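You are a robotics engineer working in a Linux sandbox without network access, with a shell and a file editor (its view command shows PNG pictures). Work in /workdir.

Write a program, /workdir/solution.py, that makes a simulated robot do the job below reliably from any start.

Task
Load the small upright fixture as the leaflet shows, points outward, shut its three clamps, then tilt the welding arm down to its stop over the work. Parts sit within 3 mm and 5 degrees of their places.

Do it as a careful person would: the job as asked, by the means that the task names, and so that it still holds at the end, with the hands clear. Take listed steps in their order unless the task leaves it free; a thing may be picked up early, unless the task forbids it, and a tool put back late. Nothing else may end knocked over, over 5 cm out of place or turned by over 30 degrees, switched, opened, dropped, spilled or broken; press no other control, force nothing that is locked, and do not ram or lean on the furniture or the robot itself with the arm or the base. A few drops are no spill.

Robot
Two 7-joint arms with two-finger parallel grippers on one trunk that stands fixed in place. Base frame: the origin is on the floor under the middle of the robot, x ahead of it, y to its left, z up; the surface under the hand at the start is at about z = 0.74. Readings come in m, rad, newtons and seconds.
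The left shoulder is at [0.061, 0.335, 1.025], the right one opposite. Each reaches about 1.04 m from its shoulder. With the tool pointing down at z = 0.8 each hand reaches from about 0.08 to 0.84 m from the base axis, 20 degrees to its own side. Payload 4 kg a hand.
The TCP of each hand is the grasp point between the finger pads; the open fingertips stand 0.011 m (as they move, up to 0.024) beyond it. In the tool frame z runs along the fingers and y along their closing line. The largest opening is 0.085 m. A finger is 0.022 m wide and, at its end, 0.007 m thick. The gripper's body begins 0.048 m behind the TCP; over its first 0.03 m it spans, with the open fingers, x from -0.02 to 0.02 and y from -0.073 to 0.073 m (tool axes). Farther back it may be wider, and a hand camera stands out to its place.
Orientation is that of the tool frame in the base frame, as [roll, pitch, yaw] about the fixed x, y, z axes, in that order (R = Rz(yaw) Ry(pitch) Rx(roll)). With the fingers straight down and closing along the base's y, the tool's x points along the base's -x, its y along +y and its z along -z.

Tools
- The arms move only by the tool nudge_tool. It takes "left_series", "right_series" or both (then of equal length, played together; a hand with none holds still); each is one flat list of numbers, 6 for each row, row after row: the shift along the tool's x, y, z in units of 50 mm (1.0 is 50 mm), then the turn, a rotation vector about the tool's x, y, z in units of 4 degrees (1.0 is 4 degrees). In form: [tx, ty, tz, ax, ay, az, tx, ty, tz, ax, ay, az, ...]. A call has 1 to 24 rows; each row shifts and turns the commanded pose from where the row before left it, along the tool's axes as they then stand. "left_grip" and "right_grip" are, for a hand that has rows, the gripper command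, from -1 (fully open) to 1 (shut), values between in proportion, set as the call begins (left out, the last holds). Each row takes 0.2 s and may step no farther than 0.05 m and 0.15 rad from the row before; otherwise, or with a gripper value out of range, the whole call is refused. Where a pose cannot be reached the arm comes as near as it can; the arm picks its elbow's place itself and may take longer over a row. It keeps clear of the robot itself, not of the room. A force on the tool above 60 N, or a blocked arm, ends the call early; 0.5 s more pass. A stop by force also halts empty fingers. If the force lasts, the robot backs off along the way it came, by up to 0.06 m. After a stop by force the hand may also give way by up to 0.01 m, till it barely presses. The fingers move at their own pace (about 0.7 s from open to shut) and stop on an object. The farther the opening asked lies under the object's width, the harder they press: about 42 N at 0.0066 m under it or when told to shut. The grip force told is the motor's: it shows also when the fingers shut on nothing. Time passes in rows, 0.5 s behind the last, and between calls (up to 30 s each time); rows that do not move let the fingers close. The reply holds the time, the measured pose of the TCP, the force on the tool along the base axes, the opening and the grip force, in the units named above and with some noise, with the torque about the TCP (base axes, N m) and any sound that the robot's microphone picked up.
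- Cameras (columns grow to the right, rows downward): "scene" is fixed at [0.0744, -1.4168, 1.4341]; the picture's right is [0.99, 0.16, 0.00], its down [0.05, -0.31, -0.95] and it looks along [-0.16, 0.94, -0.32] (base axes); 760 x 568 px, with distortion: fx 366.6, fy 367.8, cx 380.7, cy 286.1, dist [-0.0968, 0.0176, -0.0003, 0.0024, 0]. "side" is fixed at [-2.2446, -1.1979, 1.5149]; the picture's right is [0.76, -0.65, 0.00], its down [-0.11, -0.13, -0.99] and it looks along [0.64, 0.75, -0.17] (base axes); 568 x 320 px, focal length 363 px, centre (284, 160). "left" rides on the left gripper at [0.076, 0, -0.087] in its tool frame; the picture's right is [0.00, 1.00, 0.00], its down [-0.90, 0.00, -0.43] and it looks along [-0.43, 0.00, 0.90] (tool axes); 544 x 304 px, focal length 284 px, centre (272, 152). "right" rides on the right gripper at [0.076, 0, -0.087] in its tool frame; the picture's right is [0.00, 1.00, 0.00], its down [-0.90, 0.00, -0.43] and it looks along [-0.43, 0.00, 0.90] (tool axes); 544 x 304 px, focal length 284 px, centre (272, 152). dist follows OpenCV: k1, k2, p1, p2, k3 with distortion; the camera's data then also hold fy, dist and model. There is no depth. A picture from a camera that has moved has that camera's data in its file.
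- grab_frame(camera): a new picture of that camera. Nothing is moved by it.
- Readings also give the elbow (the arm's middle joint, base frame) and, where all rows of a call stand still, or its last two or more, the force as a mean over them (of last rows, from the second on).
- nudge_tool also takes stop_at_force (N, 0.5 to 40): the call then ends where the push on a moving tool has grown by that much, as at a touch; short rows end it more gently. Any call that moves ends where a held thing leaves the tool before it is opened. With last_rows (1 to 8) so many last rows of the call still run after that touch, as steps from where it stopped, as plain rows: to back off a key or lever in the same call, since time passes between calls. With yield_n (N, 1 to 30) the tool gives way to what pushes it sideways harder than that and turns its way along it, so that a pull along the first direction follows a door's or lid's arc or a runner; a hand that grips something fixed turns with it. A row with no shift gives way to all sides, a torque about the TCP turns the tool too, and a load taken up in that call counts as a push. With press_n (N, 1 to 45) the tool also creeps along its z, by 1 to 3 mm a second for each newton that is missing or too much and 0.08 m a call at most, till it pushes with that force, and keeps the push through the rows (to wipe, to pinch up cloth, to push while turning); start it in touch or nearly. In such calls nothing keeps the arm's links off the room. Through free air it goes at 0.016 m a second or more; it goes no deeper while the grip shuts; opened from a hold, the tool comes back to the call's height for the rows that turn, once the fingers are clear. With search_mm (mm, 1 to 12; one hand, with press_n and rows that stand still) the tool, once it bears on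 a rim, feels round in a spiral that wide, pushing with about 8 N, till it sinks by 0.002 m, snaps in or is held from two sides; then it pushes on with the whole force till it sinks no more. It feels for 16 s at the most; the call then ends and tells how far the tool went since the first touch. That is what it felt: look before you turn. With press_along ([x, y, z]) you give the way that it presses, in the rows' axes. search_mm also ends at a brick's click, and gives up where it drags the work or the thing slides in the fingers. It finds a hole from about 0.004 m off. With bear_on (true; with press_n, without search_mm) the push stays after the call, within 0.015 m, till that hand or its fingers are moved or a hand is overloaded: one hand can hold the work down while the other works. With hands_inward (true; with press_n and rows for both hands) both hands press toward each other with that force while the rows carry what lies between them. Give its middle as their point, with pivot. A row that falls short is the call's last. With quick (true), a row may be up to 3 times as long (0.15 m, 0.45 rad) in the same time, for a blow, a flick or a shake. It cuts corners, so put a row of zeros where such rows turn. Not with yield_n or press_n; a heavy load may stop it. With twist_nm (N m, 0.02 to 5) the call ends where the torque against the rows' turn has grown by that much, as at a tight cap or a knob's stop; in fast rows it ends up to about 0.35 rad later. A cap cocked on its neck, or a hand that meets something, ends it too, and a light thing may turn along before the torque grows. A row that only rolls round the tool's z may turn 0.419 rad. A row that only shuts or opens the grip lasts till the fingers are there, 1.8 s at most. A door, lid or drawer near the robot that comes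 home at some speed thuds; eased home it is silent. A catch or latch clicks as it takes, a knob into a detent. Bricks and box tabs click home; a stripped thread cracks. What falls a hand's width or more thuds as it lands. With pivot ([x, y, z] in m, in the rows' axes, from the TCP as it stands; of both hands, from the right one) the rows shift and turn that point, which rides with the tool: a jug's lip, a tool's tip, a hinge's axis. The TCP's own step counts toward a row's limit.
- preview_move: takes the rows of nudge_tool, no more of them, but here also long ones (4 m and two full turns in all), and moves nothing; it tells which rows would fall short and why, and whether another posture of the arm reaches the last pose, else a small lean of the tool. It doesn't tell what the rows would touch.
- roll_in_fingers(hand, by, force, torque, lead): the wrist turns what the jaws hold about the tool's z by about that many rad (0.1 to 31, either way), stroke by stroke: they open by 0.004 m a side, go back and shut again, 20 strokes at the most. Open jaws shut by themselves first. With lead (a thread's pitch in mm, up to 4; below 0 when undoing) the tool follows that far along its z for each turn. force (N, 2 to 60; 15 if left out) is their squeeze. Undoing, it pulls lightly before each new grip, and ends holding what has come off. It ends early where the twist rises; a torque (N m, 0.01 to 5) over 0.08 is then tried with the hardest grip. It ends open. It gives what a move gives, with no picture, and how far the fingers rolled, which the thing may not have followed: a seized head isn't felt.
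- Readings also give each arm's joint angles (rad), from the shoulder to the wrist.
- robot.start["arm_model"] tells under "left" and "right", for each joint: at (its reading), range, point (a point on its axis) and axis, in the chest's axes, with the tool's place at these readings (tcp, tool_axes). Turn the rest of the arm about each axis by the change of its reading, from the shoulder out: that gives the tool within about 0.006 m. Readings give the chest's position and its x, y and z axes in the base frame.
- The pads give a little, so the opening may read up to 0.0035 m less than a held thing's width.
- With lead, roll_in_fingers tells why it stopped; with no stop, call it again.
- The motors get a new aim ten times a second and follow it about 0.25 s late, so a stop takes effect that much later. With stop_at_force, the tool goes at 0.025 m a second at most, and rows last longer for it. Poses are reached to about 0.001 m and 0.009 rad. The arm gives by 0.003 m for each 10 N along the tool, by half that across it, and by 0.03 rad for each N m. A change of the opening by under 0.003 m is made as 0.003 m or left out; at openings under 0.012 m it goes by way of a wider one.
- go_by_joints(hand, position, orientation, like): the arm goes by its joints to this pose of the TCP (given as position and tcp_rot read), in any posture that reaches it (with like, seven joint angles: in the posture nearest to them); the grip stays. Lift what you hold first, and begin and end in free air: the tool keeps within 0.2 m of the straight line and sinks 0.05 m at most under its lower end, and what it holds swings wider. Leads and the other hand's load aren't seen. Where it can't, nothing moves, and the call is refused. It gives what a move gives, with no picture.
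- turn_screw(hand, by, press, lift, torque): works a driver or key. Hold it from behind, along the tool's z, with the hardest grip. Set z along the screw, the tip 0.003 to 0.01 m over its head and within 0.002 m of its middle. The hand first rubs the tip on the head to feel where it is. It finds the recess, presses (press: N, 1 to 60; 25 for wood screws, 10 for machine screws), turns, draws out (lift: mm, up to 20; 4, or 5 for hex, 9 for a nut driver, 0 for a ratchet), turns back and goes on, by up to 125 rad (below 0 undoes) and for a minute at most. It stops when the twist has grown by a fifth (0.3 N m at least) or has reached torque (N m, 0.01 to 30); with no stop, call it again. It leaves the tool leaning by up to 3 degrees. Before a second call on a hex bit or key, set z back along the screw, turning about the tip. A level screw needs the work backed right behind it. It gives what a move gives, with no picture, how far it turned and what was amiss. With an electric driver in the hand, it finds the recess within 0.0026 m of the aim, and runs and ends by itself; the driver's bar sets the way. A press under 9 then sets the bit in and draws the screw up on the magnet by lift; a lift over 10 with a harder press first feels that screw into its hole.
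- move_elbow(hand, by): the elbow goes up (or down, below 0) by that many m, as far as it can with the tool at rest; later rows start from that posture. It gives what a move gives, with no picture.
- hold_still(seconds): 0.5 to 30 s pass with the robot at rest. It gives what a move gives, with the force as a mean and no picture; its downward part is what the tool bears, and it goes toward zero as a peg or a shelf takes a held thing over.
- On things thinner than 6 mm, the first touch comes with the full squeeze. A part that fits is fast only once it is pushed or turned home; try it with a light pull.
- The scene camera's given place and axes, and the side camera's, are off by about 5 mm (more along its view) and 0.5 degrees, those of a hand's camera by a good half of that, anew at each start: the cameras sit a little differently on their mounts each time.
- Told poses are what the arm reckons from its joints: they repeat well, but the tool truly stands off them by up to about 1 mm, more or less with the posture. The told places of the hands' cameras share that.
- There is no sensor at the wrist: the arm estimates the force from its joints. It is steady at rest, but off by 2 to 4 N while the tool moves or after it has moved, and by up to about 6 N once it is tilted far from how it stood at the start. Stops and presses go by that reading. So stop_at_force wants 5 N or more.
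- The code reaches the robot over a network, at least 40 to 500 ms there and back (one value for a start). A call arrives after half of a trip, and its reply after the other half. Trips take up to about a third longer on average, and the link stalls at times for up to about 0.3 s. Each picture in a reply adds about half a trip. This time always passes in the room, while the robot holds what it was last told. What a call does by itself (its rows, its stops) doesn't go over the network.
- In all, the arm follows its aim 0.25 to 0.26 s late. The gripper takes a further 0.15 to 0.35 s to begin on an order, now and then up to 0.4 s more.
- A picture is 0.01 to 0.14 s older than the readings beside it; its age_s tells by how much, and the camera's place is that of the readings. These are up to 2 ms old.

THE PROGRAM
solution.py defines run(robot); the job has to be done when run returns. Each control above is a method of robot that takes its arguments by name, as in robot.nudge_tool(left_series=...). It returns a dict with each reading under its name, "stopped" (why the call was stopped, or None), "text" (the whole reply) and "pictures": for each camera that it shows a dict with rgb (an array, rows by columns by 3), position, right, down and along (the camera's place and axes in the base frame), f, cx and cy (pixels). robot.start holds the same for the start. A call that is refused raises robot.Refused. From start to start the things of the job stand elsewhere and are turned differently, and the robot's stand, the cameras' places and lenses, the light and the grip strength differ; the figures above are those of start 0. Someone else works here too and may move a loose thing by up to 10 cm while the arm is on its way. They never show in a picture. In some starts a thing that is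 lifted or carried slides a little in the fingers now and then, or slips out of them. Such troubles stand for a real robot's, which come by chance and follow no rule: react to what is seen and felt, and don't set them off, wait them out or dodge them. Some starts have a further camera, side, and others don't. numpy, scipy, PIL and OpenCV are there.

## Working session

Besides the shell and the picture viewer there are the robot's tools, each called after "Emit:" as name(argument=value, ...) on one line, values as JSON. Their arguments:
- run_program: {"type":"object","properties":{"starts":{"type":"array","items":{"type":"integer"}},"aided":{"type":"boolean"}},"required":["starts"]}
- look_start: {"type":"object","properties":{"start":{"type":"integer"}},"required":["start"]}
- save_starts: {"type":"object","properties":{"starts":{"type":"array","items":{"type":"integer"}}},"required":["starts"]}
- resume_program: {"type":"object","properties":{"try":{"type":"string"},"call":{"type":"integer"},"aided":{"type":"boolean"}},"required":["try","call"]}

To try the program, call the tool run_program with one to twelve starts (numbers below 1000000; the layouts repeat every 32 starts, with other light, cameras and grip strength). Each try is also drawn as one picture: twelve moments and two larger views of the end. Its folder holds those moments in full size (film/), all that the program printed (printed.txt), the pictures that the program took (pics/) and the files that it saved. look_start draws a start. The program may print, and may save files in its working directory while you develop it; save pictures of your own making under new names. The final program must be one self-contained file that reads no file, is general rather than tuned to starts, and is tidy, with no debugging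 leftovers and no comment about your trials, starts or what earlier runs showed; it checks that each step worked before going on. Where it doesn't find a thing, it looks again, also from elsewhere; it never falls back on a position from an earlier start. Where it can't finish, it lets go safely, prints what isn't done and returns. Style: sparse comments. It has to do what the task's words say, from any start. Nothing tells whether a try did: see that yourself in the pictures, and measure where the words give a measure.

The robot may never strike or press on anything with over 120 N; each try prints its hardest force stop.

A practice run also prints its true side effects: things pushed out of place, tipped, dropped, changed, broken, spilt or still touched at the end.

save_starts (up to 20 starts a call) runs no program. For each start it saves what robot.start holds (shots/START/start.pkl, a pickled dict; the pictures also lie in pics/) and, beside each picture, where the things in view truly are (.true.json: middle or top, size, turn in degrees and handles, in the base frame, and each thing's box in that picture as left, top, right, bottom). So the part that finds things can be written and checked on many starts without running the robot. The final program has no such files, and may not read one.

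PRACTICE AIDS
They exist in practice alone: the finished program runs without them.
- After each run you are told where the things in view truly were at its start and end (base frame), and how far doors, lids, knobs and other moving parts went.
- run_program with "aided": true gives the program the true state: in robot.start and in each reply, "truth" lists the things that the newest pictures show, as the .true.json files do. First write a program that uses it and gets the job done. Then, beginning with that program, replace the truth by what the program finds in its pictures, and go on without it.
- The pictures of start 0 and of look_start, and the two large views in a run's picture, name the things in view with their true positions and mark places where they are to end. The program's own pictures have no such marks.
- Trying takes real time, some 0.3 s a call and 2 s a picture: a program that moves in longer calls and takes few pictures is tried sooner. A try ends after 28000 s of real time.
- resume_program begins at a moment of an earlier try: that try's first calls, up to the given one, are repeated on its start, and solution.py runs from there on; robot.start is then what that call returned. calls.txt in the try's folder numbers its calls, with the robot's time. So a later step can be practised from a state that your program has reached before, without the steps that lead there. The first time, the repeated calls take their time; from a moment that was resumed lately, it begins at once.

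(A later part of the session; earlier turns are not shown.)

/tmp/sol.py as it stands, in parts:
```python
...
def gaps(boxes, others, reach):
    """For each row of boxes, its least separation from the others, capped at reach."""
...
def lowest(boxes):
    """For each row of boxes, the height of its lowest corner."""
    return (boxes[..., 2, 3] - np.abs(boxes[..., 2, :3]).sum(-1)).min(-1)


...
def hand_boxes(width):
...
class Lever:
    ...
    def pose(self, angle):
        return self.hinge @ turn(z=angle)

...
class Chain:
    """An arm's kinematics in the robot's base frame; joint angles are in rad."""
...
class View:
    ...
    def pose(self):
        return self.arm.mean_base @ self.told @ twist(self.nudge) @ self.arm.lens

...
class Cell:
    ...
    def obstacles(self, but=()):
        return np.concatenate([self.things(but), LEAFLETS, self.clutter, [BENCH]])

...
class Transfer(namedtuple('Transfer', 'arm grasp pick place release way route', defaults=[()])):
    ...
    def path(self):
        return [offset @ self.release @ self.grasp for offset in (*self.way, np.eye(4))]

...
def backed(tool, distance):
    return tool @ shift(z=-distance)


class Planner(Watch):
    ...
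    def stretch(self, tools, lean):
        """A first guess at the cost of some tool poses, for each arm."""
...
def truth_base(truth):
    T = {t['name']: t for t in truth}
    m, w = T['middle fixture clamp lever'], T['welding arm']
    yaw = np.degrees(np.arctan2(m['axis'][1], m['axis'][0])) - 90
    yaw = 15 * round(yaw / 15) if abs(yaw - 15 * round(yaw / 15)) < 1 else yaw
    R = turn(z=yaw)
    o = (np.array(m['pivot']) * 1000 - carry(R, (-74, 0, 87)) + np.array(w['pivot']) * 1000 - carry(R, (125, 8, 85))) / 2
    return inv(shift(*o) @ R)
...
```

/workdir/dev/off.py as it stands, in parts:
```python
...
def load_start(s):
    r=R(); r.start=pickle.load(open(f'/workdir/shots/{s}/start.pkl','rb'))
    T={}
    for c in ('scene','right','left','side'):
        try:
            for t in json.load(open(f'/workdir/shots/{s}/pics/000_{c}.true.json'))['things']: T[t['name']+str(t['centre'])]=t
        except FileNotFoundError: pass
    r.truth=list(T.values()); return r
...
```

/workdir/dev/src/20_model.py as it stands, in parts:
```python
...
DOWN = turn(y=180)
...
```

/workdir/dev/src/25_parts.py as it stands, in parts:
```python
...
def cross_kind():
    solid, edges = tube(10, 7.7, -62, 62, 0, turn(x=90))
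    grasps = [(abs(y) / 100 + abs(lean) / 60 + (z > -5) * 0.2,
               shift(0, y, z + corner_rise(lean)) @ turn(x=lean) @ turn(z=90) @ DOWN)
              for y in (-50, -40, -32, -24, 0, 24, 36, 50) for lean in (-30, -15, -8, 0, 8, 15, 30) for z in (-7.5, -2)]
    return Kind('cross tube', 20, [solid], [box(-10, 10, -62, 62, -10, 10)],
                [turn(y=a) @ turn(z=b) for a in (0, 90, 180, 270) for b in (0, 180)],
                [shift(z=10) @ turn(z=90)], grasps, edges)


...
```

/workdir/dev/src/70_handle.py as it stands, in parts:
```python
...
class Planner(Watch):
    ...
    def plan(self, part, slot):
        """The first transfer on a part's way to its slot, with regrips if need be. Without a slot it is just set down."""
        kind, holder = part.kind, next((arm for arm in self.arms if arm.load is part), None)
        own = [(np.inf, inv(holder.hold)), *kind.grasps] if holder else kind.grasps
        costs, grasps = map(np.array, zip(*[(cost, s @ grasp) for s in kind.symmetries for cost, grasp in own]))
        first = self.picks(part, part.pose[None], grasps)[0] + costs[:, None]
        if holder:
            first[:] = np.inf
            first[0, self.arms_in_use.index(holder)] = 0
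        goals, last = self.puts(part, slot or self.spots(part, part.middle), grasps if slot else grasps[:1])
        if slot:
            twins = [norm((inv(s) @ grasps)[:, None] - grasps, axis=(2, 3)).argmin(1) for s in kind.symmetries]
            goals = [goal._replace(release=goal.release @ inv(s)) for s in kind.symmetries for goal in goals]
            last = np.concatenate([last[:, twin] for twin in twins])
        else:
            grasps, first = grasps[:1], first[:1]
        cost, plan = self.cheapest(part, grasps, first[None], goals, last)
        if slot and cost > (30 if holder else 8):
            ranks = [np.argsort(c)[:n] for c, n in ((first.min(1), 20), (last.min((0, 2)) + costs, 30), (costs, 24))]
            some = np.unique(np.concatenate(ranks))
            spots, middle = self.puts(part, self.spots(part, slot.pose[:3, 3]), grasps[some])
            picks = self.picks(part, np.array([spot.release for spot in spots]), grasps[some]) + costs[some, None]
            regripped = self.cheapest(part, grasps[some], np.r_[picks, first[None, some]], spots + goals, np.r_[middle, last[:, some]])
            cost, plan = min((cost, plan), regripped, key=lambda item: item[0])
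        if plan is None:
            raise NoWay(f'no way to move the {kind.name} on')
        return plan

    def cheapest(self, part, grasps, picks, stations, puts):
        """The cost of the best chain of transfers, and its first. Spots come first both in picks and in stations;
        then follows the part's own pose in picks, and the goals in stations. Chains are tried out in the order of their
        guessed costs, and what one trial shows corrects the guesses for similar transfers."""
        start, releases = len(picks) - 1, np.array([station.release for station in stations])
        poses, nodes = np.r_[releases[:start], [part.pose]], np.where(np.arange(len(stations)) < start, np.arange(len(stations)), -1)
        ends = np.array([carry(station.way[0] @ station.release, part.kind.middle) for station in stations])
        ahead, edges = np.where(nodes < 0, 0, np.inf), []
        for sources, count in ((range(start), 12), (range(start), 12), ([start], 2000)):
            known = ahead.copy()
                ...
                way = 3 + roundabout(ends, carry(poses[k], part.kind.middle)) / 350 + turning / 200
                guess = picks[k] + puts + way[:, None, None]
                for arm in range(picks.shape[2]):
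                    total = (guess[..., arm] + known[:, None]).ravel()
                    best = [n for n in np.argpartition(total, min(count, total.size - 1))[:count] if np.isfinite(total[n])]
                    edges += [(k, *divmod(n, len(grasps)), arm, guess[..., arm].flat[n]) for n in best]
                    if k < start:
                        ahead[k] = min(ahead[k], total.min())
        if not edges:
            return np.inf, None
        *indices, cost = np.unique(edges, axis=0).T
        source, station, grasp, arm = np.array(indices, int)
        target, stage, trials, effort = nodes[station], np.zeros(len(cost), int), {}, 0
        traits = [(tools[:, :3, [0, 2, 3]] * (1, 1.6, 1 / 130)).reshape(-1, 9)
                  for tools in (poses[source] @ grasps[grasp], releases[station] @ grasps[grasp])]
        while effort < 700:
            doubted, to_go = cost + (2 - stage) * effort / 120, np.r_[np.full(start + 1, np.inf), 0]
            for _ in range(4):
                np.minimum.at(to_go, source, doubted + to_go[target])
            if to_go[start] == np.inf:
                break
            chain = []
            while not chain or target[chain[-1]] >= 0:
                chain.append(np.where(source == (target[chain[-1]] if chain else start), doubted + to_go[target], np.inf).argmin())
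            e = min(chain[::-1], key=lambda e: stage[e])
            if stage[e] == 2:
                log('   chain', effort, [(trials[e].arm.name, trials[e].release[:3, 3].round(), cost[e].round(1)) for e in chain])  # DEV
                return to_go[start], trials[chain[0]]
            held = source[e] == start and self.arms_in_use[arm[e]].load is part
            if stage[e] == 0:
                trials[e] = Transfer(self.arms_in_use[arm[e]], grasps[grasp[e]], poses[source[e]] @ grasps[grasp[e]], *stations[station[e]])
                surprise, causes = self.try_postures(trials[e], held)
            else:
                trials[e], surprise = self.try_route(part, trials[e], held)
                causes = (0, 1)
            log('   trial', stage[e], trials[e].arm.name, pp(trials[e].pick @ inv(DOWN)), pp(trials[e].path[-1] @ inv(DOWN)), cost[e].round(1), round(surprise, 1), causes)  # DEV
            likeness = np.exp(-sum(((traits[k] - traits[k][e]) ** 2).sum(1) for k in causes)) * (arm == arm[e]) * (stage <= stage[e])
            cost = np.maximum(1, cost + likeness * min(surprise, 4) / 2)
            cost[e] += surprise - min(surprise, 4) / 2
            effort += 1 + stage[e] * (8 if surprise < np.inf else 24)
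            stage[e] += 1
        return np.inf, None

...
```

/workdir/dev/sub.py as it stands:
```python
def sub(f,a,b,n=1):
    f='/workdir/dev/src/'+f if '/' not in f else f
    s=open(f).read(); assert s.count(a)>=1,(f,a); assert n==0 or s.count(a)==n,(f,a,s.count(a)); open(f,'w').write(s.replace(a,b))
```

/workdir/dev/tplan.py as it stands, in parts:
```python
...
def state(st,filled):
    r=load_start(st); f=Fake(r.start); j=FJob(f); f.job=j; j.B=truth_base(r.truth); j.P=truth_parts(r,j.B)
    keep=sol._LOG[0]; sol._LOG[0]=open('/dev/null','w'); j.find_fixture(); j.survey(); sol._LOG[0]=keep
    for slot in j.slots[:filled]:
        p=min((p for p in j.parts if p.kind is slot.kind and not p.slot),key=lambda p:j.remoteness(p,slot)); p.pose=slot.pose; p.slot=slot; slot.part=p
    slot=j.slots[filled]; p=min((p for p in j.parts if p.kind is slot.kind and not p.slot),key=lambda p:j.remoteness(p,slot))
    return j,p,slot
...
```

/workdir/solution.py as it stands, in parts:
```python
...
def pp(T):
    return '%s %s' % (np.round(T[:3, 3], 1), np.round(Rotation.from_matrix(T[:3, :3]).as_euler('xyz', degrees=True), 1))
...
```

```bash
cd /workdir && cat dev/fake.py dev/tplan.py dev/fakeall.sh dev/hook.py dev/truthutil.py dev/build.py; sed -n 55,135p dev/src_v1/70_handle.py
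```

```text
# Kinematic stand-in for the robot: tests planning only, with true poses in place of vision.
import sys; sys.path.insert(0,'/workdir/dev')
from off import *
import os,traceback
class Fake:
    class Refused(Exception): pass
    def __init__(s,start):
        s.start=start; s.r=dict(start); s.ch={h:Chain(start,h) for h in('left','right')}; s.t=0; s.calls=0; s.swings=0; s.job=None; s.pics=0; s.mingap=99; s.log=[]
        s.q={h:np.array(start[h+'_joint angles']) for h in s.ch}; s.aim={h:s.ch[h].forward(s.q[h][None])[0][0] for h in s.ch}
        for h in s.ch: s.set(h)
        s.start=dict(s.r)
    def set(s,h):
        T=s.ch[h].forward(s.q[h][None])[0][0]
        s.r[h+'_position']=T[:3,3]/1000; s.r[h+'_tcp_rot']=Rotation.from_matrix(T[:3,:3]).as_euler('xyz'); s.r[h+'_joint angles']=s.q[h].copy()
    def reply(s,stopped=None,text=''):
        s.calls+=1; s.t+=0.6; return dict(s.r,stopped=stopped,text=text,time=s.t)
    def hold_still(s,seconds): s.t+=seconds; return s.reply()
    def nudge_tool(s,left_series=None,right_series=None,left_grip=None,right_grip=None,stop_at_force=None):
        h='left' if left_series else 'right'; rows=np.reshape(left_series or right_series,(-1,6)); g=left_grip if h=='left' else right_grip
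        assert len(rows)<=24 and norm(rows[:,:3],axis=1).max()<=1 and norm(rows[:,3:],axis=1).max()*4<=8.59
        arm=s.job.arms[h=='left']
        if g is not None:
            w=85*(1-g)/2; T=arm.base@s.aim[h]
            for p in s.job.parts:
                if gaps((T@box(-10,10,-5,5,0,20))[None,None],p.boxes(),1)[0]<0: w=max(w,p.kind.width-1)
            if norm(T[:3,3]-s.job.welder.grip(s.job.welder.angle))<15: w=max(w,24)
            s.r[h+'_opening']=w/1000
        for row in rows:
            nxt=s.aim[h]@twist(row*(50,50,50,4,4,4)); s.t+=max(0.2,norm(row[:3])*50/25*bool(stop_at_force))
            if stop_at_force and s.floor is not None and (arm.base@nxt)[2,3]<s.floor-0.5:
                s.set(h); s.r[h+'_position'][2]+=(s.floor-(arm.base@s.aim[h])[2,3])/1000; return s.reply('force')
            Q,m=s.ch[h].follow(s.q[h][None],[nxt,nxt])
            if s.ch[h].margin(Q[0,-1])<0 or norm(s.ch[h].forward(Q[:,-1])[0][0,:3,3]-nxt[:3,3])>1:
                s.set(h); return s.reply(text='out of reach')
            s.q[h]=Q[0,-1]; s.aim[h]=nxt
        s.set(h); return s.reply()
    floor=None
    def go_by_joints(s,hand,position,orientation,like):
        s.q[hand]=np.array(like); s.aim[hand]=s.ch[hand].forward(s.q[hand][None])[0][0]; s.set(hand); s.t+=2.5; s.swings+=1; return s.reply()
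def truth_parts(r,B):
    out=[]
    for t in r.truth:
        k=KINDS.get(t['name'])
        if not k: continue
        c=carry(B,np.array(t['centre'])*1000); R=frame(B[:3,:3])@turn(z=t['yaw'])
        if k is UPRIGHT: R=R@turn(z=90)@turn(y=90)
        if k is CROSS: R=R@turn(z=90)
        c[2]={FOOT:11,UPRIGHT:12.5,CROSS:10}[k]
        out.append(Part(k,shift(*c)@R@shift(*-k.middle)))
    return out
class FJob(Job):
    def snap(s,arm): s.robot.pics+=1; return None
    def register(s,v): pass
    def locate(s,*a,**k): pass
    def confirm(s,*a,**k): s.robot.pics+=1
    def map_bench(s,v): pass
    def check_hold(s,arm): s.robot.pics+=1
    def calibrate(s,arm,own): arm.calibrated=True
    def find_fixture(s):
        B=s.B
        for arm in s.arms: arm.base=arm.mean_base=B
        for arm in s.arms[::-1]:
            for x,y,hd in ((0,60,15),(60,150,75)):
                try: s.look(arm,(x,arm.side*y,30),440,-arm.side*hd)
                except NoWay as e: log('NOLOOK',arm.name,e)
            arm.calibrated=True
        s.arms_in_use=list(s.arms)
    def survey(s,*a,**k):
        s.parts=s.P; s.free=on_bench(BENCH_GRID.points)
        s.clutter=np.array([box(-200,250,480,900,0,100)]+[shift(-20,y)@box(-60,60,-13,13,0,25) for y in(383,440)]+[shift(100,y)@box(-19,19,-19,19,0,25) for y in(375,440)])
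    def lower(s,arm,release,slack=0):
        s.robot.floor=(release@inv(arm.hold))[2,3]
        try: return super().lower(arm,release,slack)
        finally: s.robot.floor=None; s.robot.aim[arm.name]=arm.aim
    def lever_angle(s,arm,lever):
        angles = np.arange(-15, lever.travel + 16)
        points = np.array([carry(lever.pose(a), [(lever.radius + r, 0, 0) for r in range(-9, 10, 3)]) for a in angles])
        s.look(arm, points[15:-15:8, 3], 170 + lever.radius, like=arm.tool, but=lever); return lever.travel
    def tilt(s,lever): super().tilt(lever); lever.home=True
import io
class Tee(io.StringIO):
    def __init__(s,v): super().__init__(); s.v=v; s.line=''
    def write(s,t):
        s.line+=t
        if s.line.endswith('\n'):
            if s.v>1 or s.v and not s.line.startswith(('   #','   swung','lowered','   route ')): print('%5.1f'%time.process_time(),s.line[:-1][:180],flush=True)
            s.line=''
        return super().write(t)
def trial(st,verbose=False,mod=None):
    r=load_start(st); f=Fake(r.start); j=FJob(f); f.job=j; j.B=truth_base(r.truth); j.P=truth_parts(r,j.B)
    if mod: mod(j)
    buf=Tee(verbose); sol._LOG[0]=buf; t=time.process_time(); err=''
    try: j.work(); j.leave(); err=str([n for n,_ in j.to_do()] or '')
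    except Exception as e: trial.exc=e; err=traceback.format_exc(limit=-4) if not isinstance(e,Setback) else repr(e)+' '+' '.join(x.name for x in traceback.extract_tb(e.__traceback__))
    trial.job=j
    L=buf.getvalue().split('\n')
    print(st,'parts',len(j.P),'t=%d calls=%d swings=%d pics=%d cpu=%.0f'%(f.t,f.calls,f.swings,f.pics,time.process_time()-t),' '.join(l.split()[3][0]+('>' if 'None' not in l else '_') if l.startswith('PICK') else '!' for l in L if l.startswith(('PICK','SETBACK'))),err,flush=True)
if __name__=='__main__':
    v=sys.argv.count('-v')
    for st in [int(a) for a in sys.argv[1:] if a!='-v'] or range(22): trial(st,v)
import sys; sys.path.insert(0,'/workdir/dev')
from fake import *
def state(st,filled):
    r=load_start(st); f=Fake(r.start); j=FJob(f); f.job=j; j.B=truth_base(r.truth); j.P=truth_parts(r,j.B)
    keep=sol._LOG[0]; sol._LOG[0]=open('/dev/null','w'); j.find_fixture(); j.survey(); sol._LOG[0]=keep
    for slot in j.slots[:filled]:
        p=min((p for p in j.parts if p.kind is slot.kind and not p.slot),key=lambda p:j.remoteness(p,slot)); p.pose=slot.pose; p.slot=slot; slot.part=p
    slot=j.slots[filled]; p=min((p for p in j.parts if p.kind is slot.kind and not p.slot),key=lambda p:j.remoteness(p,slot))
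    return j,p,slot
if __name__=='__main__':
    j,p,slot=state(int(sys.argv[1]),int(sys.argv[2])); print(pp(p.pose))
    orig=j.cheapest
    def ch(part,grasps,picks,stations,puts,*a):
        print('grasps',len(grasps),'picks',picks.shape,np.isfinite(picks[-1]).sum(0),np.isfinite(picks).sum((0,1)),'puts',puts.shape,np.isfinite(puts).sum((0,1)),np.isfinite(puts[len(picks)-1:]).sum((0,1)),time.process_time())
        return orig(part,grasps,picks,stations,puts,*a)
    j.cheapest=ch; j.plan(p,slot); print(time.process_time())
#!/bin/bash
# fakeall.sh starts...
cd /workdir; python dev/build.py out=/tmp/sol.py >/dev/null
export NOBUILD=1 OMP_NUM_THREADS=1 OPENBLAS_NUM_THREADS=1
echo ${@:-$(seq 0 21)} | tr ' ' '\n' | xargs -P2 -I{} sh -c 'timeout 100 python -W ignore dev/fake.py {} || echo {} TIMEOUT' 2>&1 | sort -n
import pickle as _pickle, time as _time
np.set_printoptions(precision=2, suppress=True, linewidth=200, legacy='1.25')
_LOG = [None]
_SHOTS = []
_T0 = _time.process_time()
_N = [0]
def log(*a, **k):
    if _LOG[0] is None:
        _LOG[0] = open('log.txt', 'w')
    print(*a, **k, file=_LOG[0], flush=True)
def pp(T):
    return '%s %s' % (np.round(T[:3, 3], 1), np.round(Rotation.from_matrix(T[:3, :3]).as_euler('xyz', degrees=True), 1))
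def log_call(arm, control, arguments, reply):
    _N[0] += 1
    extra = [l for l in reply['text'].split('\n') if l.strip() and not l.startswith(('left_', 'right_', 'time', 'chest', 'left joints', 'right joints', 'truth'))]
    a = {k: (len(v) // 6 if k.endswith('series') else v) for k, v in arguments.items() if k not in ('position', 'orientation', 'like')}
    if control == 'grab_frame':
        log('   #%d grab %s' % (_N[0], arm.name)); return
    log('   #%d t=%.0f cpu=%.0f %s %s -> %s w=%.1f F=%s' % (_N[0], reply.get('time', 0), _time.process_time() - _T0, control[:5], a, pp(arm.tool @ inv(DOWN)), arm.width, arm.force), (reply['stopped'] or '')[:90], load_err(arm), str(extra)[:300] if extra else '')
def keep_shot(cell, view):
    arm = view.arm
    _SHOTS.append(dict(hand=arm.name, pic=arm.readings['pictures'][arm.name], truth=arm.readings.get('truth'), tag=getattr(cell, 'tag', ''), call=_N[0],
        last={k: v for k, v in arm.readings.items() if k not in ('pictures', 'truth', 'arm_model')}, base=arm.mean_base, lens=arm.lens, wood=arm.wood,
        load=None if arm.load not in cell.parts else cell.parts.index(arm.load), hold=arm.hold, parts=[(p.kind.name, p.pose, p.slot is not None) for p in cell.parts],
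        levers=[l.angle for l in (*cell.clamps, cell.welder)]))
    log('   shot', len(_SHOTS) - 1, getattr(cell, 'tag', ''))
def save_shots(robot):
    _pickle.dump((robot.start, _SHOTS), open('shots.pkl', 'wb'))
def log_truth(cell, part):
    truth = cell.arms[0].readings.get('truth')
    if not truth: return ''
    e = truth_err(part, truth, truth_base(cell.robot.start['truth']))
    return 'ERR %s' % (None if e is None else np.round(e, 1))
def load_err(arm):
    truth = arm.readings.get('truth')
    if not truth or arm.load is None: return ''
    e = truth_err(arm.load, truth, truth_base(arm.robot.start['truth']))
    return 'LOAD %s' % (None if e is None else np.round(e, 1))
def truth_base(truth):
    T = {t['name']: t for t in truth}
    m, w = T['middle fixture clamp lever'], T['welding arm']
    yaw = np.degrees(np.arctan2(m['axis'][1], m['axis'][0])) - 90
    yaw = 15 * round(yaw / 15) if abs(yaw - 15 * round(yaw / 15)) < 1 else yaw
    R = turn(z=yaw)
    o = (np.array(m['pivot']) * 1000 - carry(R, (-74, 0, 87)) + np.array(w['pivot']) * 1000 - carry(R, (125, 8, 85))) / 2
    return inv(shift(*o) @ R)
def lever_now(cell):
    return {t['name'][:6]: t['now'] for t in cell.arms[0].readings.get('truth', []) if 'now' in t and 'plunger' not in t['name']}
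KINDS = {'spigot foot': FOOT, 'pointed upright': UPRIGHT, 'short cross tube': CROSS}
def truth_err(part, truth, B):
    c = [(norm(carry(B, np.array(t['centre']) * 1000) - part.middle), t) for t in truth if KINDS.get(t['name']) is part.kind]
    if not c: return None
    t = min(c, key=lambda i: i[0])[1]
    d = part.middle - carry(B, np.array(t['centre']) * 1000)
    P = inv(B) @ part.pose
    if part.kind is UPRIGHT and t['tilt'] > 45: a = (np.degrees(np.arctan2(P[1, 2], P[0, 2])) - t['yaw'] - 90 + 180) % 360 - 180
    elif part.kind is CROSS: a = (np.degrees(np.arctan2(P[1, 1], P[0, 1])) - t['yaw'] + 90) % 180 - 90
    else: a = (np.degrees(np.arctan2(P[1, 0], P[0, 0])) - t['yaw'] + 45) % 90 - 45
    return np.r_[d, a, t['tilt']]
import sys,glob,re
# build.py [final] [extra files...]
args=sys.argv[1:]; final='final' in args; extra=[a for a in args if a.endswith('.py') and not a.startswith('out=')]
out=[a[4:] for a in args if a.startswith('out=')]; out=out[0] if out else '/workdir/solution.py'
parts=[]
for f in sorted(glob.glob('/workdir/dev/src/*.py')):
    t=open(f).read().strip('\n')
    if t.startswith('    '): parts[-1]+='\n\n'+t
    else: parts.append(t)
if not final: parts.insert(1,open('/workdir/dev/hook.py').read().strip('\n'))
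if not final: extra.insert(0,'/workdir/dev/truthutil.py')
parts+=[open(f).read().strip('\n') for f in extra]
s='\n\n\n'.join(parts)+'\n'
if final: s=''.join(l for l in s.splitlines(True) if not l.rstrip().endswith('# DEV'))
open(out,'w').write(s); print(out,len(s.splitlines()),'lines')
        for poses in steps:
            live = np.flatnonzero(gap > 0.5)
            if len(live):
                boxes = poses[live, None] @ hand
                fingers_low = gaps(boxes[:, :10], BENCH[None], 3) < 1
                gap[live] = np.minimum.reduce([gap[live], gaps(boxes, obstacles, 12), 12. * ~fingers_low,
                                               gaps(boxes[:, 10:], BENCH[None], 20) - 8])
        return gap

    def picks(self, part, pose, grasps):
        """Those of the grasps, each (cost, pose in the part's frame, ...), that can be made with the part at a pose."""
        grasps = [g for g in grasps if (pose @ g[1])[2, 2] < -0.6]
        tools = np.reshape([pose @ g[1] for g in grasps], (-1, 4, 4))
        gap = self.room(part, [backed(tools, d) for d in (0, CLEAR / 2, CLEAR)], part.kind.width + 14)
        return [(g[0] + 3 / least, *g[1:]) for g, least in zip(grasps, gap) if least > 1.2]

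    def fits(self, part, grasps, place):
        """The ways to put a part that is held by one of the grasps in a place, and to draw the hand back."""
        tries = [(cost + more, grasp, release) for cost, grasp in grasps for more, release in place.releases
                 if (release @ grasp)[2, 2] < 0.1]
        tools, found = np.reshape([release @ grasp for _, grasp, release in tries], (-1, 4, 4)), []
        for more, way in place.ways:
            steps = dense([offset @ place.pose for offset in way] + [place.pose], 15, 5)[::-1] @ inv(place.pose)
            gap = self.room(part, steps[:, None] @ tools, part.kind.width + place.spread)
            found += [Fit(cost + more + 3 / least, grasp, place, release, way)
                      for (cost, grasp, release), least in zip(tries, gap) if least > 0.5]
        return found

    @staticmethod
    def options(pose, fits):
        return [Option(cost + apart(pose @ grasp, release @ grasp)[1] / 200, pose @ grasp, place, release, way,
                       [offset @ release @ grasp for offset in (*way, np.eye(4))]) for cost, grasp, place, release, way in fits]

    def best(self, options, arms, held=False, further=None, effort=25):
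        """The cheapest option that an arm can carry out; further(option) is the cost of what must follow it."""
        plan, known, patience = None, {}, 60 + 12 * effort

        def strain(arm, path):
            key = arm.name, np.round(path, 2).tobytes()
            if key not in known:
                known[key] = self.least_strain(arm, path)
            return known[key]

        for option in sorted(options, key=lambda o: o.cost):
            if len(known) > patience or effort <= 0 or plan and plan.cost < option.cost + 0.8:
                break
            for arm in arms:
                first = [backed(option.pick, CLEAR), option.pick][held:]
                apiece = 0 if held else strain(arm, first)
                if apiece == np.inf or not self.in_reach(arm, np.array(option.path)):
                    continue
                apiece += strain(arm, option.path)
                bound = (plan.cost if plan else np.inf) - option.cost - 0.4 * arm.parked
                if apiece / 2 >= bound:
                    continue
                whole = first + [shift(z=60) @ option.pick] + option.path
                in_one = (self.strain(arm, arm.joints[None], dense(whole, 45, 10), True)[0] if held
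                          else self.least_strain(arm, whole))
                total = min(in_one, 2 + apiece)
                if total < bound and further:
                    total += further(option)
                if total < bound:
                    plan = Plan(total + option.cost + 0.4 * arm.parked, *option[1:], arm)
                effort -= plan is not None
        return plan

    def least_strain(self, arm, path):
        postures = self.postures(arm, path, planning=True)
        return postures[0][0] if postures else np.inf

    def spots(self, part, pose, slot, rest):
        """Free places on the bench at which a part can be set down, resting so, to be gripped anew."""
        free = self.free.astype(np.uint8)
        for b in np.concatenate([self.things([part]), self.clutter]):
            corners = np.stack(BENCH_GRID.index(carry(b, CORNERS))[::-1], 1).astype(np.int32)
            cv2.fillConvexPoly(free, cv2.convexHull(corners), 0)
        room, points = cv2.distanceTransform(free, cv2.DIST_L2, 3) * BENCH_GRID.cell, BENCH_GRID.points[::8, ::8]
        detour = norm(points - pose[:2, 3], axis=2) + norm(points - slot.pose[:2, 3], axis=2)
        brink = np.minimum(points[..., 0] - BENCH_TOP[0], points[..., 1] - BENCH_TOP[2])
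        stretch = np.min([np.abs(norm(points - carry(arm.base, arm.chain.shoulder)[:2], axis=2) - 480) for arm in self.arms_in_use], 0)
        cost = (detour / 500 + np.maximum(0, 85 - room[::8, ::8]) / 40 + np.maximum(0, 150 - brink) / 120
```

```bash
cd /workdir && export OMP_NUM_THREADS=1 OPENBLAS_NUM_THREADS=1 && cat > /tmp/t.py <<'EOF'
import sys; sys.path.insert(0,'/workdir/dev')
from tplan import *
j,p,slot=state(0,4); print(pp(p.pose), p.middle)
kind=p.kind
costs, grasps = map(np.array, zip(*[(cost, s @ grasp) for s in kind.symmetries for cost, grasp in kind.grasps]))
tools=p.pose@grasps
st=j.stretch(tools,53); print(np.isfinite(st).sum(0))
able=np.isfinite(st).any(1)
hand=hand_boxes(34); obs=j.obstacles([p])[:-1]
for d in (0,11,22):
    b=backed(tools[able],d)[:,None]@hand
    g=gaps(b,obs,12); print(d,np.sort(g)[::-1][:10], np.sort(lowest(b[:,:10]))[::-1][:3], np.sort(lowest(b[:,10:]))[::-1][:3])
print([ (pp(q.pose)) for q in j.parts])
EOF
timeout 200 python -W ignore /tmp/t.py
```

```text
[-75. -84.  10.] [0. 0. 0.] [-75. -84.  10.]
[180 206]
0 [-3.3  -3.3  -3.3  -4.01 -4.01 -4.14 -4.14 -4.14 -4.14 -4.14] [8.99 8.99 8.99] [79.88 79.88 79.88]
11 [-2.21 -3.3  -3.3  -3.3  -4.01 -4.01 -4.14 -4.14 -4.14 -4.14] [19.99 19.99 19.99] [90.88 90.88 90.88]
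22 [ 0.94 -0.6  -1.64 -1.64 -2.03 -2.4  -2.72 -2.72 -3.3  -3.3 ] [30.99 30.99 30.99] [101.88 101.88 101.88]
['[  0.  -75.2  29.8] [0. 0. 0.]', '[  0.  -75.2  34.8] [  0.   0. 180.]', '[ 0.  75.2 29.8] [0. 0. 0.]', '[ 0.  75.2 34.8] [0. 0. 0.]', '[-75. -84.  10.] [0. 0. 0.]']
```

```bash
cd /workdir && export OMP_NUM_THREADS=1 OPENBLAS_NUM_THREADS=1 && cat >> /tmp/t.py <<'EOF'
T=tools[able]
g=np.min([gaps(backed(T,d)[:,None]@hand,obs,12) for d in (0,11,22)],0)
for k in np.argsort(-g)[:12:2]:
    b=T[k]@hand
    M=np.array([[gaps(x[None,None],o[None],12)[0] for o in obs] for x in b])
    i,jj=np.unravel_index(M.argmin(),M.shape)
    print(pp(T[k]@inv(DOWN)),g[k].round(1),i,jj,obs[jj][:3,3].round(),norm(obs[jj][:3,:3],axis=0).round())
EOF
timeout 200 python -W ignore /tmp/t.py | tail -6; diff <(sed -n '/def cross_kind/,/^FOOT/p' dev/src_v1/25_parts.py) <(sed -n '/def cross_kind/,/^FOOT/p' dev/src/25_parts.py); diff dev/src_v1/20_model.py dev/src/20_model.py
```

```text
[-75.  -52.   26.4] [  0.   0. -90.] -3.3 4 50 [  0. -75. 115.] [12. 12. 80.]
[ -75.  -140.2   28.4] [  0.  15. -90.] -3.3 17 38 [ -45. -132.  152.] [10.  7.  7.]
[-75.  -44.   26.4] [  0.   0. -90.] -4.0 17 41 [-56.   0. 129.] [10.  7.  7.]
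[-75.  -77.8  33.9] [  0. -15. -90.] -4.1 4 50 [  0. -75. 115.] [12. 12. 80.]
[-75.  -60.   31.9] [ 0.  0. 90.] -4.1 9 50 [  0. -75. 115.] [12. 12. 80.]
[-75.  -40.2  28.4] [  0.  15. -90.] -4.1 4 50 [  0. -75. 115.] [12. 12. 80.]
62a63,67
> def brink(points):
>     """How far points lie from the bench's open edges."""
>     return (points[..., :2] - BENCH_TOP[::2]).min(-1)
> 
> 
66,68c71,73
<     def __init__(self, name, hinge, radius, travel, boxes):
<         self.name, self.hinge, self.radius, self.travel = name, hinge, radius, travel
<         self.shape, self.angle = np.array(boxes), 0.
---
>     def __init__(self, name, colour, hinge, radius, travel, boxes):
>         self.name, self.colour, self.hinge, self.radius, self.travel = name, colour, hinge, radius, travel
>         self.shape, self.angle, self.home = np.array(boxes), 0., False
85c90
<     return [Lever(name + ' clamp', hinge, 45, 98, shape)
---
>     return [Lever(name + ' clamp', 'red', hinge, 45, 98, shape)
94c99
<     return Lever('welding arm', hinge, 208, 50, inv(hinge) @ np.array(shape))
---
>     return Lever('welding arm', 'orange', hinge, 208, 50, inv(hinge) @ np.array(shape))
```

```bash
cd /workdir && export OMP_NUM_THREADS=1 OPENBLAS_NUM_THREADS=1 && cat >> /tmp/t.py <<'EOF'
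print()
seen=set()
for k in range(len(tools)):
    t=tools[k]
    if t[2,2]<-0.8 and t[1,2]>0.4 and t[1,3]<-120 and pp(t) not in seen:
        seen.add(pp(t))
        b=t@hand
        M=np.array([[gaps(x[None,None],o[None],12)[0] for o in obs] for x in b])
        i,jj=np.unravel_index(M.argmin(),M.shape)
        print(pp(t@inv(DOWN)),st[k],M.min().round(1),i,jj,obs[jj][:3,3].round(),norm(obs[jj][:3,:3],axis=0).round())
EOF
timeout 200 python -W ignore /tmp/t.py | tail -14
```

```text
[-75.  -77.8  33.9] [  0. -15. -90.] -4.1 4 50 [  0. -75. 115.] [12. 12. 80.]
[-75.  -60.   31.9] [ 0.  0. 90.] -4.1 9 50 [  0. -75. 115.] [12. 12. 80.]
[-75.  -40.2  28.4] [  0.  15. -90.] -4.1 4 50 [  0. -75. 115.] [12. 12. 80.]

[ -75.  -145.9   28.7] [  0. -30.  90.] [inf inf] 4.3 6 17 [8. 0. 3.] [ 47. 170.   3.]
[ -75.  -145.9   34.2] [  0. -30.  90.] [inf inf] 7.4 6 17 [8. 0. 3.] [ 47. 170.   3.]
[ -75.  -135.9   28.7] [  0. -30.  90.] [inf inf] 4.3 6 17 [8. 0. 3.] [ 47. 170.   3.]
[ -75.  -135.9   34.2] [  0. -30.  90.] [inf inf] 3.9 11 38 [ -45. -132.  152.] [10.  7.  7.]
[ -75.  -127.9   28.7] [  0. -30.  90.] [inf inf] -0.1 11 38 [ -45. -132.  152.] [10.  7.  7.]
[ -75.  -127.9   34.2] [  0. -30.  90.] [inf inf] -1.2 11 38 [ -45. -132.  152.] [10.  7.  7.]
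[ -75.  -131.9   28.7] [  0.  30. -90.] [inf inf] 0.1 13 37 [ -45. -132.  152.] [16.  5.  5.]
[ -75.  -131.9   34.2] [  0.  30. -90.] [inf inf] 0.1 13 37 [ -45. -132.  152.] [16.  5.  5.]
[ -75.  -145.9   28.7] [  0.  30. -90.] [inf inf] -2.0 13 37 [ -45. -132.  152.] [16.  5.  5.]
[ -75.  -145.9   34.2] [  0.  30. -90.] [inf inf] -2.0 13 37 [ -45. -132.  152.] [16.  5.  5.]
```

```bash
cd /workdir && export OMP_NUM_THREADS=1 OPENBLAS_NUM_THREADS=1 && cat > /tmp/e.py <<'EOF'
import sys; sys.path.insert(0,'/workdir/dev')
from sub import sub
sub('25_parts.py',"for lean in (-30, -15, -8, 0, 8, 15, 30) for z in (-7.5, -2)]","for lean in (-30, -22, -15, -8, 0, 8, 15, 22, 30) for z in (-7.5, -2)]")
sub('70_handle.py',"""            twins = [norm((inv(s) @ grasps)[:, None] - grasps, axis=(2, 3)).argmin(1) for s in kind.symmetries]
            goals = [goal._replace(release=goal.release @ inv(s)) for s in kind.symmetries for goal in goals]
            last = np.concatenate([last[:, twin] for twin in twins])
""","""            turns = np.array(kind.symmetries)
            twins = norm((inv(turns)[:, None] @ turns)[:, :, None] - turns, axis=(3, 4)).argmin(2)
            goals = [goal._replace(release=goal.release @ s) for s in inv(turns) for goal in goals]
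            last = np.concatenate([last[:, np.add.outer(twin * len(own), range(len(own))).ravel()] for twin in twins])
""")
sub('70_handle.py',"""        cost, plan = self.cheapest(part, grasps, first[None], goals, last)
        if slot and cost > (30 if holder else 8):
""","""        plan = self.cheapest(part, grasps, first[None], goals, last, 30 if holder else 10)
        if slot and not plan:
""")
sub('70_handle.py',"""            regripped = self.cheapest(part, grasps[some], np.r_[picks, first[None, some]], spots + goals, np.r_[middle, last[:, some]])
            cost, plan = min((cost, plan), regripped, key=lambda item: item[0])
        if plan is None:""","""            plan = self.cheapest(part, grasps[some], np.r_[picks, first[None, some]], spots + goals, np.r_[middle, last[:, some]])
        if not plan:""")
sub('70_handle.py','''def cheapest(self, part, grasps, picks, stations, puts):
        """The cost of the best chain of transfers, and its first. Spots''','''def cheapest(self, part, grasps, picks, stations, puts, bound=999):
        """The first transfer of the best chain, if that costs less than a bound. Spots''')
sub('70_handle.py',"""        if not edges:
            return np.inf, None""","""        if not edges:
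            return None""")
sub('70_handle.py',"if to_go[start] == np.inf:","if to_go[start] > bound:")
sub('70_handle.py',"return to_go[start], trials[chain[0]]","return trials[chain[0]]")
sub('70_handle.py',"""            stage[e] += 1
        return np.inf, None""","""            stage[e] += 1
        return None""")
EOF
cat dev/sub.py; python /tmp/e.py; sed -i 's/timeout 100/timeout 400/' dev/fakeall.sh; timeout 400 python -W ignore dev/fake.py 0 -v | grep -v trial | tail -40
```

```text
def sub(f,a,b,n=1):
    f='/workdir/dev/src/'+f if '/' not in f else f
    s=open(f).read(); assert s.count(a)>=1,(f,a); assert n==0 or s.count(a)==n,(f,a,s.count(a)); open(f,'w').write(s.replace(a,b))
 39.1 PUT left foot left None 0 [ 142.5 -227.2   32.9] [  0.  32. 168.] [-132. -108.    0.] [ 0.  0. 90.]
 42.5    chain 24 [('left', array([ 0., 75., 30.]), 7.7)]
 42.5 PICK left foot left left foot 0 [-132.   -97.6   32.2] [-0. 40. 90.] [ 0.  75.2 29.8] [   0.    0. -180.]
 44.3 PUT left foot left left foot 0 [-132.   -97.6   32.2] [-0. 40. 90.] [ 0.  75.2 29.8] [   0.    0. -180.]
 45.3 slot left foot [-0. -0.  0.] 0.0
 49.4    chain 26 [('left', array([140., 180.,   0.]), 5.4), ('left', array([ -0., -76.,  35.]), 5.7)]
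 49.4 PICK right upright left None 0 [ 13.2 228.8  28.5] [-0. 28.  2.] [140. 180.   0.] [  0.   0. -90.]
 53.1 PUT right upright left None 0 [ 13.2 228.8  28.5] [-0. 28.  2.] [140. 180.   0.] [  0.   0. -90.]
 54.4    chain 10 [('left', array([ -0., -76.,  35.]), 5.6)]
 54.4 PICK right upright left right upright 0 [140.  174.  161.6] [ 0.  0. 90.] [ -0.3 -76.5  34.8] [  0.   0. 180.]
 57.9 PUT right upright left right upright 0 [140.  174.  161.6] [ 0.  0. 90.] [ -0.3 -76.5  34.8] [  0.   0. 180.]
 58.9 slot right upright [-0.3 -1.3  0. ] 0.0
 65.6    chain 51 [('left', array([-20., 260.,   0.]), 6.8), ('left', array([-0., 76., 35.]), 3.4)]
 65.6 PICK left upright left None 0 [ 20.2 284.2  28.5] [ -0. -28. 178.] [-20. 260.   0.] [ 0.  0. 30.]
 69.5 PUT left upright left None 0 [ 20.2 284.2  28.5] [ -0. -28. 178.] [-20. 260.   0.] [ 0.  0. 30.]
 70.6    chain 10 [('left', array([-0., 76., 35.]), 3.8)]
 70.6 PICK left upright left left upright 0 [-25.2 257.  161.6] [ 0.  0. 30.] [-0.3 76.5 34.8] [0. 0. 0.]
 74.1 PUT left upright left left upright 0 [-25.2 257.  161.6] [ 0.  0. 30.] [-0.3 76.5 34.8] [0. 0. 0.]
 74.3 slot left upright [-0.3  1.3  0. ] 0.0
load the cross tube: no way to move the cross tube on
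 79.1 SETBACK no way to move the cross tube on
load the cross tube: no way to move the cross tube on
 84.3 SETBACK no way to move the cross tube on
load the cross tube: no way to move the cross tube on
 89.3 SETBACK no way to move the cross tube on
load the cross tube: no way to move the cross tube on
 93.9 SETBACK no way to move the cross tube on
load the cross tube: no way to move the cross tube on
 99.0 SETBACK no way to move the cross tube on
load the cross tube: no way to move the cross tube on
103.7 SETBACK no way to move the cross tube on
load the cross tube: no way to move the cross tube on
108.4 SETBACK no way to move the cross tube on
load the cross tube: no way to move the cross tube on
113.3 SETBACK no way to move the cross tube on
load the cross tube: no way to move the cross tube on
118.1 SETBACK no way to move the cross tube on
load the cross tube: no way to move the cross tube on
123.1 SETBACK no way to move the cross tube on
0 parts 5 t=510 calls=223 swings=59 pics=45 cpu=125 r_ l> l_ l> l_ l> l_ l> ! ! ! ! ! ! ! ! ! ! ['load the cross tube', 'check the parts', 'shut the left clamp', 'shut the right clamp', 'shut the middle clamp', 'tilt the welding arm']
```

```bash
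cd /workdir && export OMP_NUM_THREADS=1 OPENBLAS_NUM_THREADS=1 && timeout 200 python -W ignore dev/tplan.py 0 4 | tail -30 | cut -c1-200; timeout 200 python -W ignore /tmp/t.py | tail -22; python - <<'EOF'
import sys; sys.path.insert(0,'/workdir/dev')
from off import *
r=load_start(0); print(inv(truth_base(r.truth))[:3,3]); print(Chain(r.start,'right').shoulder, Chain(r.start,'right').lengths,Chain(r.start,'right').range)
EOF
```

```text
[-75. -84.  10.] [0. 0. 0.]
grasps 1152 picks (1, 1152, 2) [0 0] [0 0] puts (192, 1152, 2) [1344 1584] [1344 1584] 7.680039603
grasps 74 picks (145, 74, 2) [0 0] [2600 2389] puts (336, 74, 2) [2816 2712] [219 310] 9.428607546
[226 266]
0 [-1.37 -2.76 -2.76 -2.83 -3.3  -3.3  -3.3  -4.01 -4.01 -4.14] [8.99 8.99 8.99] [79.88 79.88 79.88]
11 [-1.37 -2.21 -2.83 -3.3  -3.3  -3.3  -4.01 -4.01 -4.14 -4.14] [19.99 19.99 19.99] [90.88 90.88 90.88]
22 [ 0.94 -0.19 -0.19 -0.6  -1.64 -1.64 -2.03 -2.4  -2.72 -2.72] [30.99 30.99 30.99] [101.88 101.88 101.88]
['[  0.  -75.2  29.8] [0. 0. 0.]', '[  0.  -75.2  34.8] [  0.   0. 180.]', '[ 0.  75.2 29.8] [0. 0. 0.]', '[ 0.  75.2 34.8] [0. 0. 0.]', '[-75. -84.  10.] [0. 0. 0.]']
[ -75.  -128.9   28.8] [  0.  22. -90.] -1.4 17 38 [ -45. -132.  152.] [10.  7.  7.]
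[-75.  -52.   31.9] [  0.   0. -90.] -3.3 4 50 [  0. -75. 115.] [12. 12. 80.]
[ -75.  -140.2   28.4] [  0.  15. -90.] -3.3 17 38 [ -45. -132.  152.] [10.  7.  7.]
[-75.  -44.   26.4] [  0.   0. -90.] -4.0 17 41 [-56.   0. 129.] [10.  7.  7.]
[-75.  -77.8  33.9] [  0. -15. -90.] -4.1 4 50 [  0. -75. 115.] [12. 12. 80.]
[-75.  -60.   31.9] [ 0.  0. 90.] -4.1 9 50 [  0. -75. 115.] [12. 12. 80.]

[ -75.  -145.9   28.7] [  0. -30.  90.] [inf inf] 4.3 6 17 [8. 0. 3.] [ 47. 170.   3.]
[ -75.  -145.9   34.2] [  0. -30.  90.] [inf inf] 7.4 6 17 [8. 0. 3.] [ 47. 170.   3.]
[ -75.  -135.9   28.7] [  0. -30.  90.] [inf inf] 4.3 6 17 [8. 0. 3.] [ 47. 170.   3.]
[ -75.  -135.9   34.2] [  0. -30.  90.] [inf inf] 3.9 11 38 [ -45. -132.  152.] [10.  7.  7.]
[ -75.  -127.9   28.7] [  0. -30.  90.] [inf inf] -0.1 11 38 [ -45. -132.  152.] [10.  7.  7.]
[ -75.  -127.9   34.2] [  0. -30.  90.] [inf inf] -1.2 11 38 [ -45. -132.  152.] [10.  7.  7.]
[ -75.  -131.9   28.7] [  0.  30. -90.] [inf inf] 0.1 13 37 [ -45. -132.  152.] [16.  5.  5.]
[ -75.  -131.9   34.2] [  0.  30. -90.] [inf inf] 0.1 13 37 [ -45. -132.  152.] [16.  5.  5.]
[ -75.  -145.9   28.7] [  0.  30. -90.] [inf inf] -2.0 13 37 [ -45. -132.  152.] [16.  5.  5.]
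[ -75.  -145.9   34.2] [  0.  30. -90.] [inf inf] -2.0 13 37 [ -45. -132.  152.] [16.  5.  5.]
[385. -95. 740.]
[  59.78 -335.38 1024.7 ] [420.75 314.29 309.5 ] [[-3.05  3.05]
 [-2.2   2.2 ]
 [-3.05  3.05]
 [ 0.03  2.53]
 [-3.05  3.05]
 [-2.04  2.04]
 [-3.05  3.05]]Traceback (most recent call last):
  File "/workdir/dev/tplan.py", line 16, in <module>
    j.cheapest=ch; j.plan(p,slot); print(time.process_time())
                   ~~~~~~^^^^^^^^
  File "/tmp/sol.py", line 1667, in plan
    raise NoWay(f'no way to move the {kind.name} on')
sol.NoWay: no way to move the cross tube on
```

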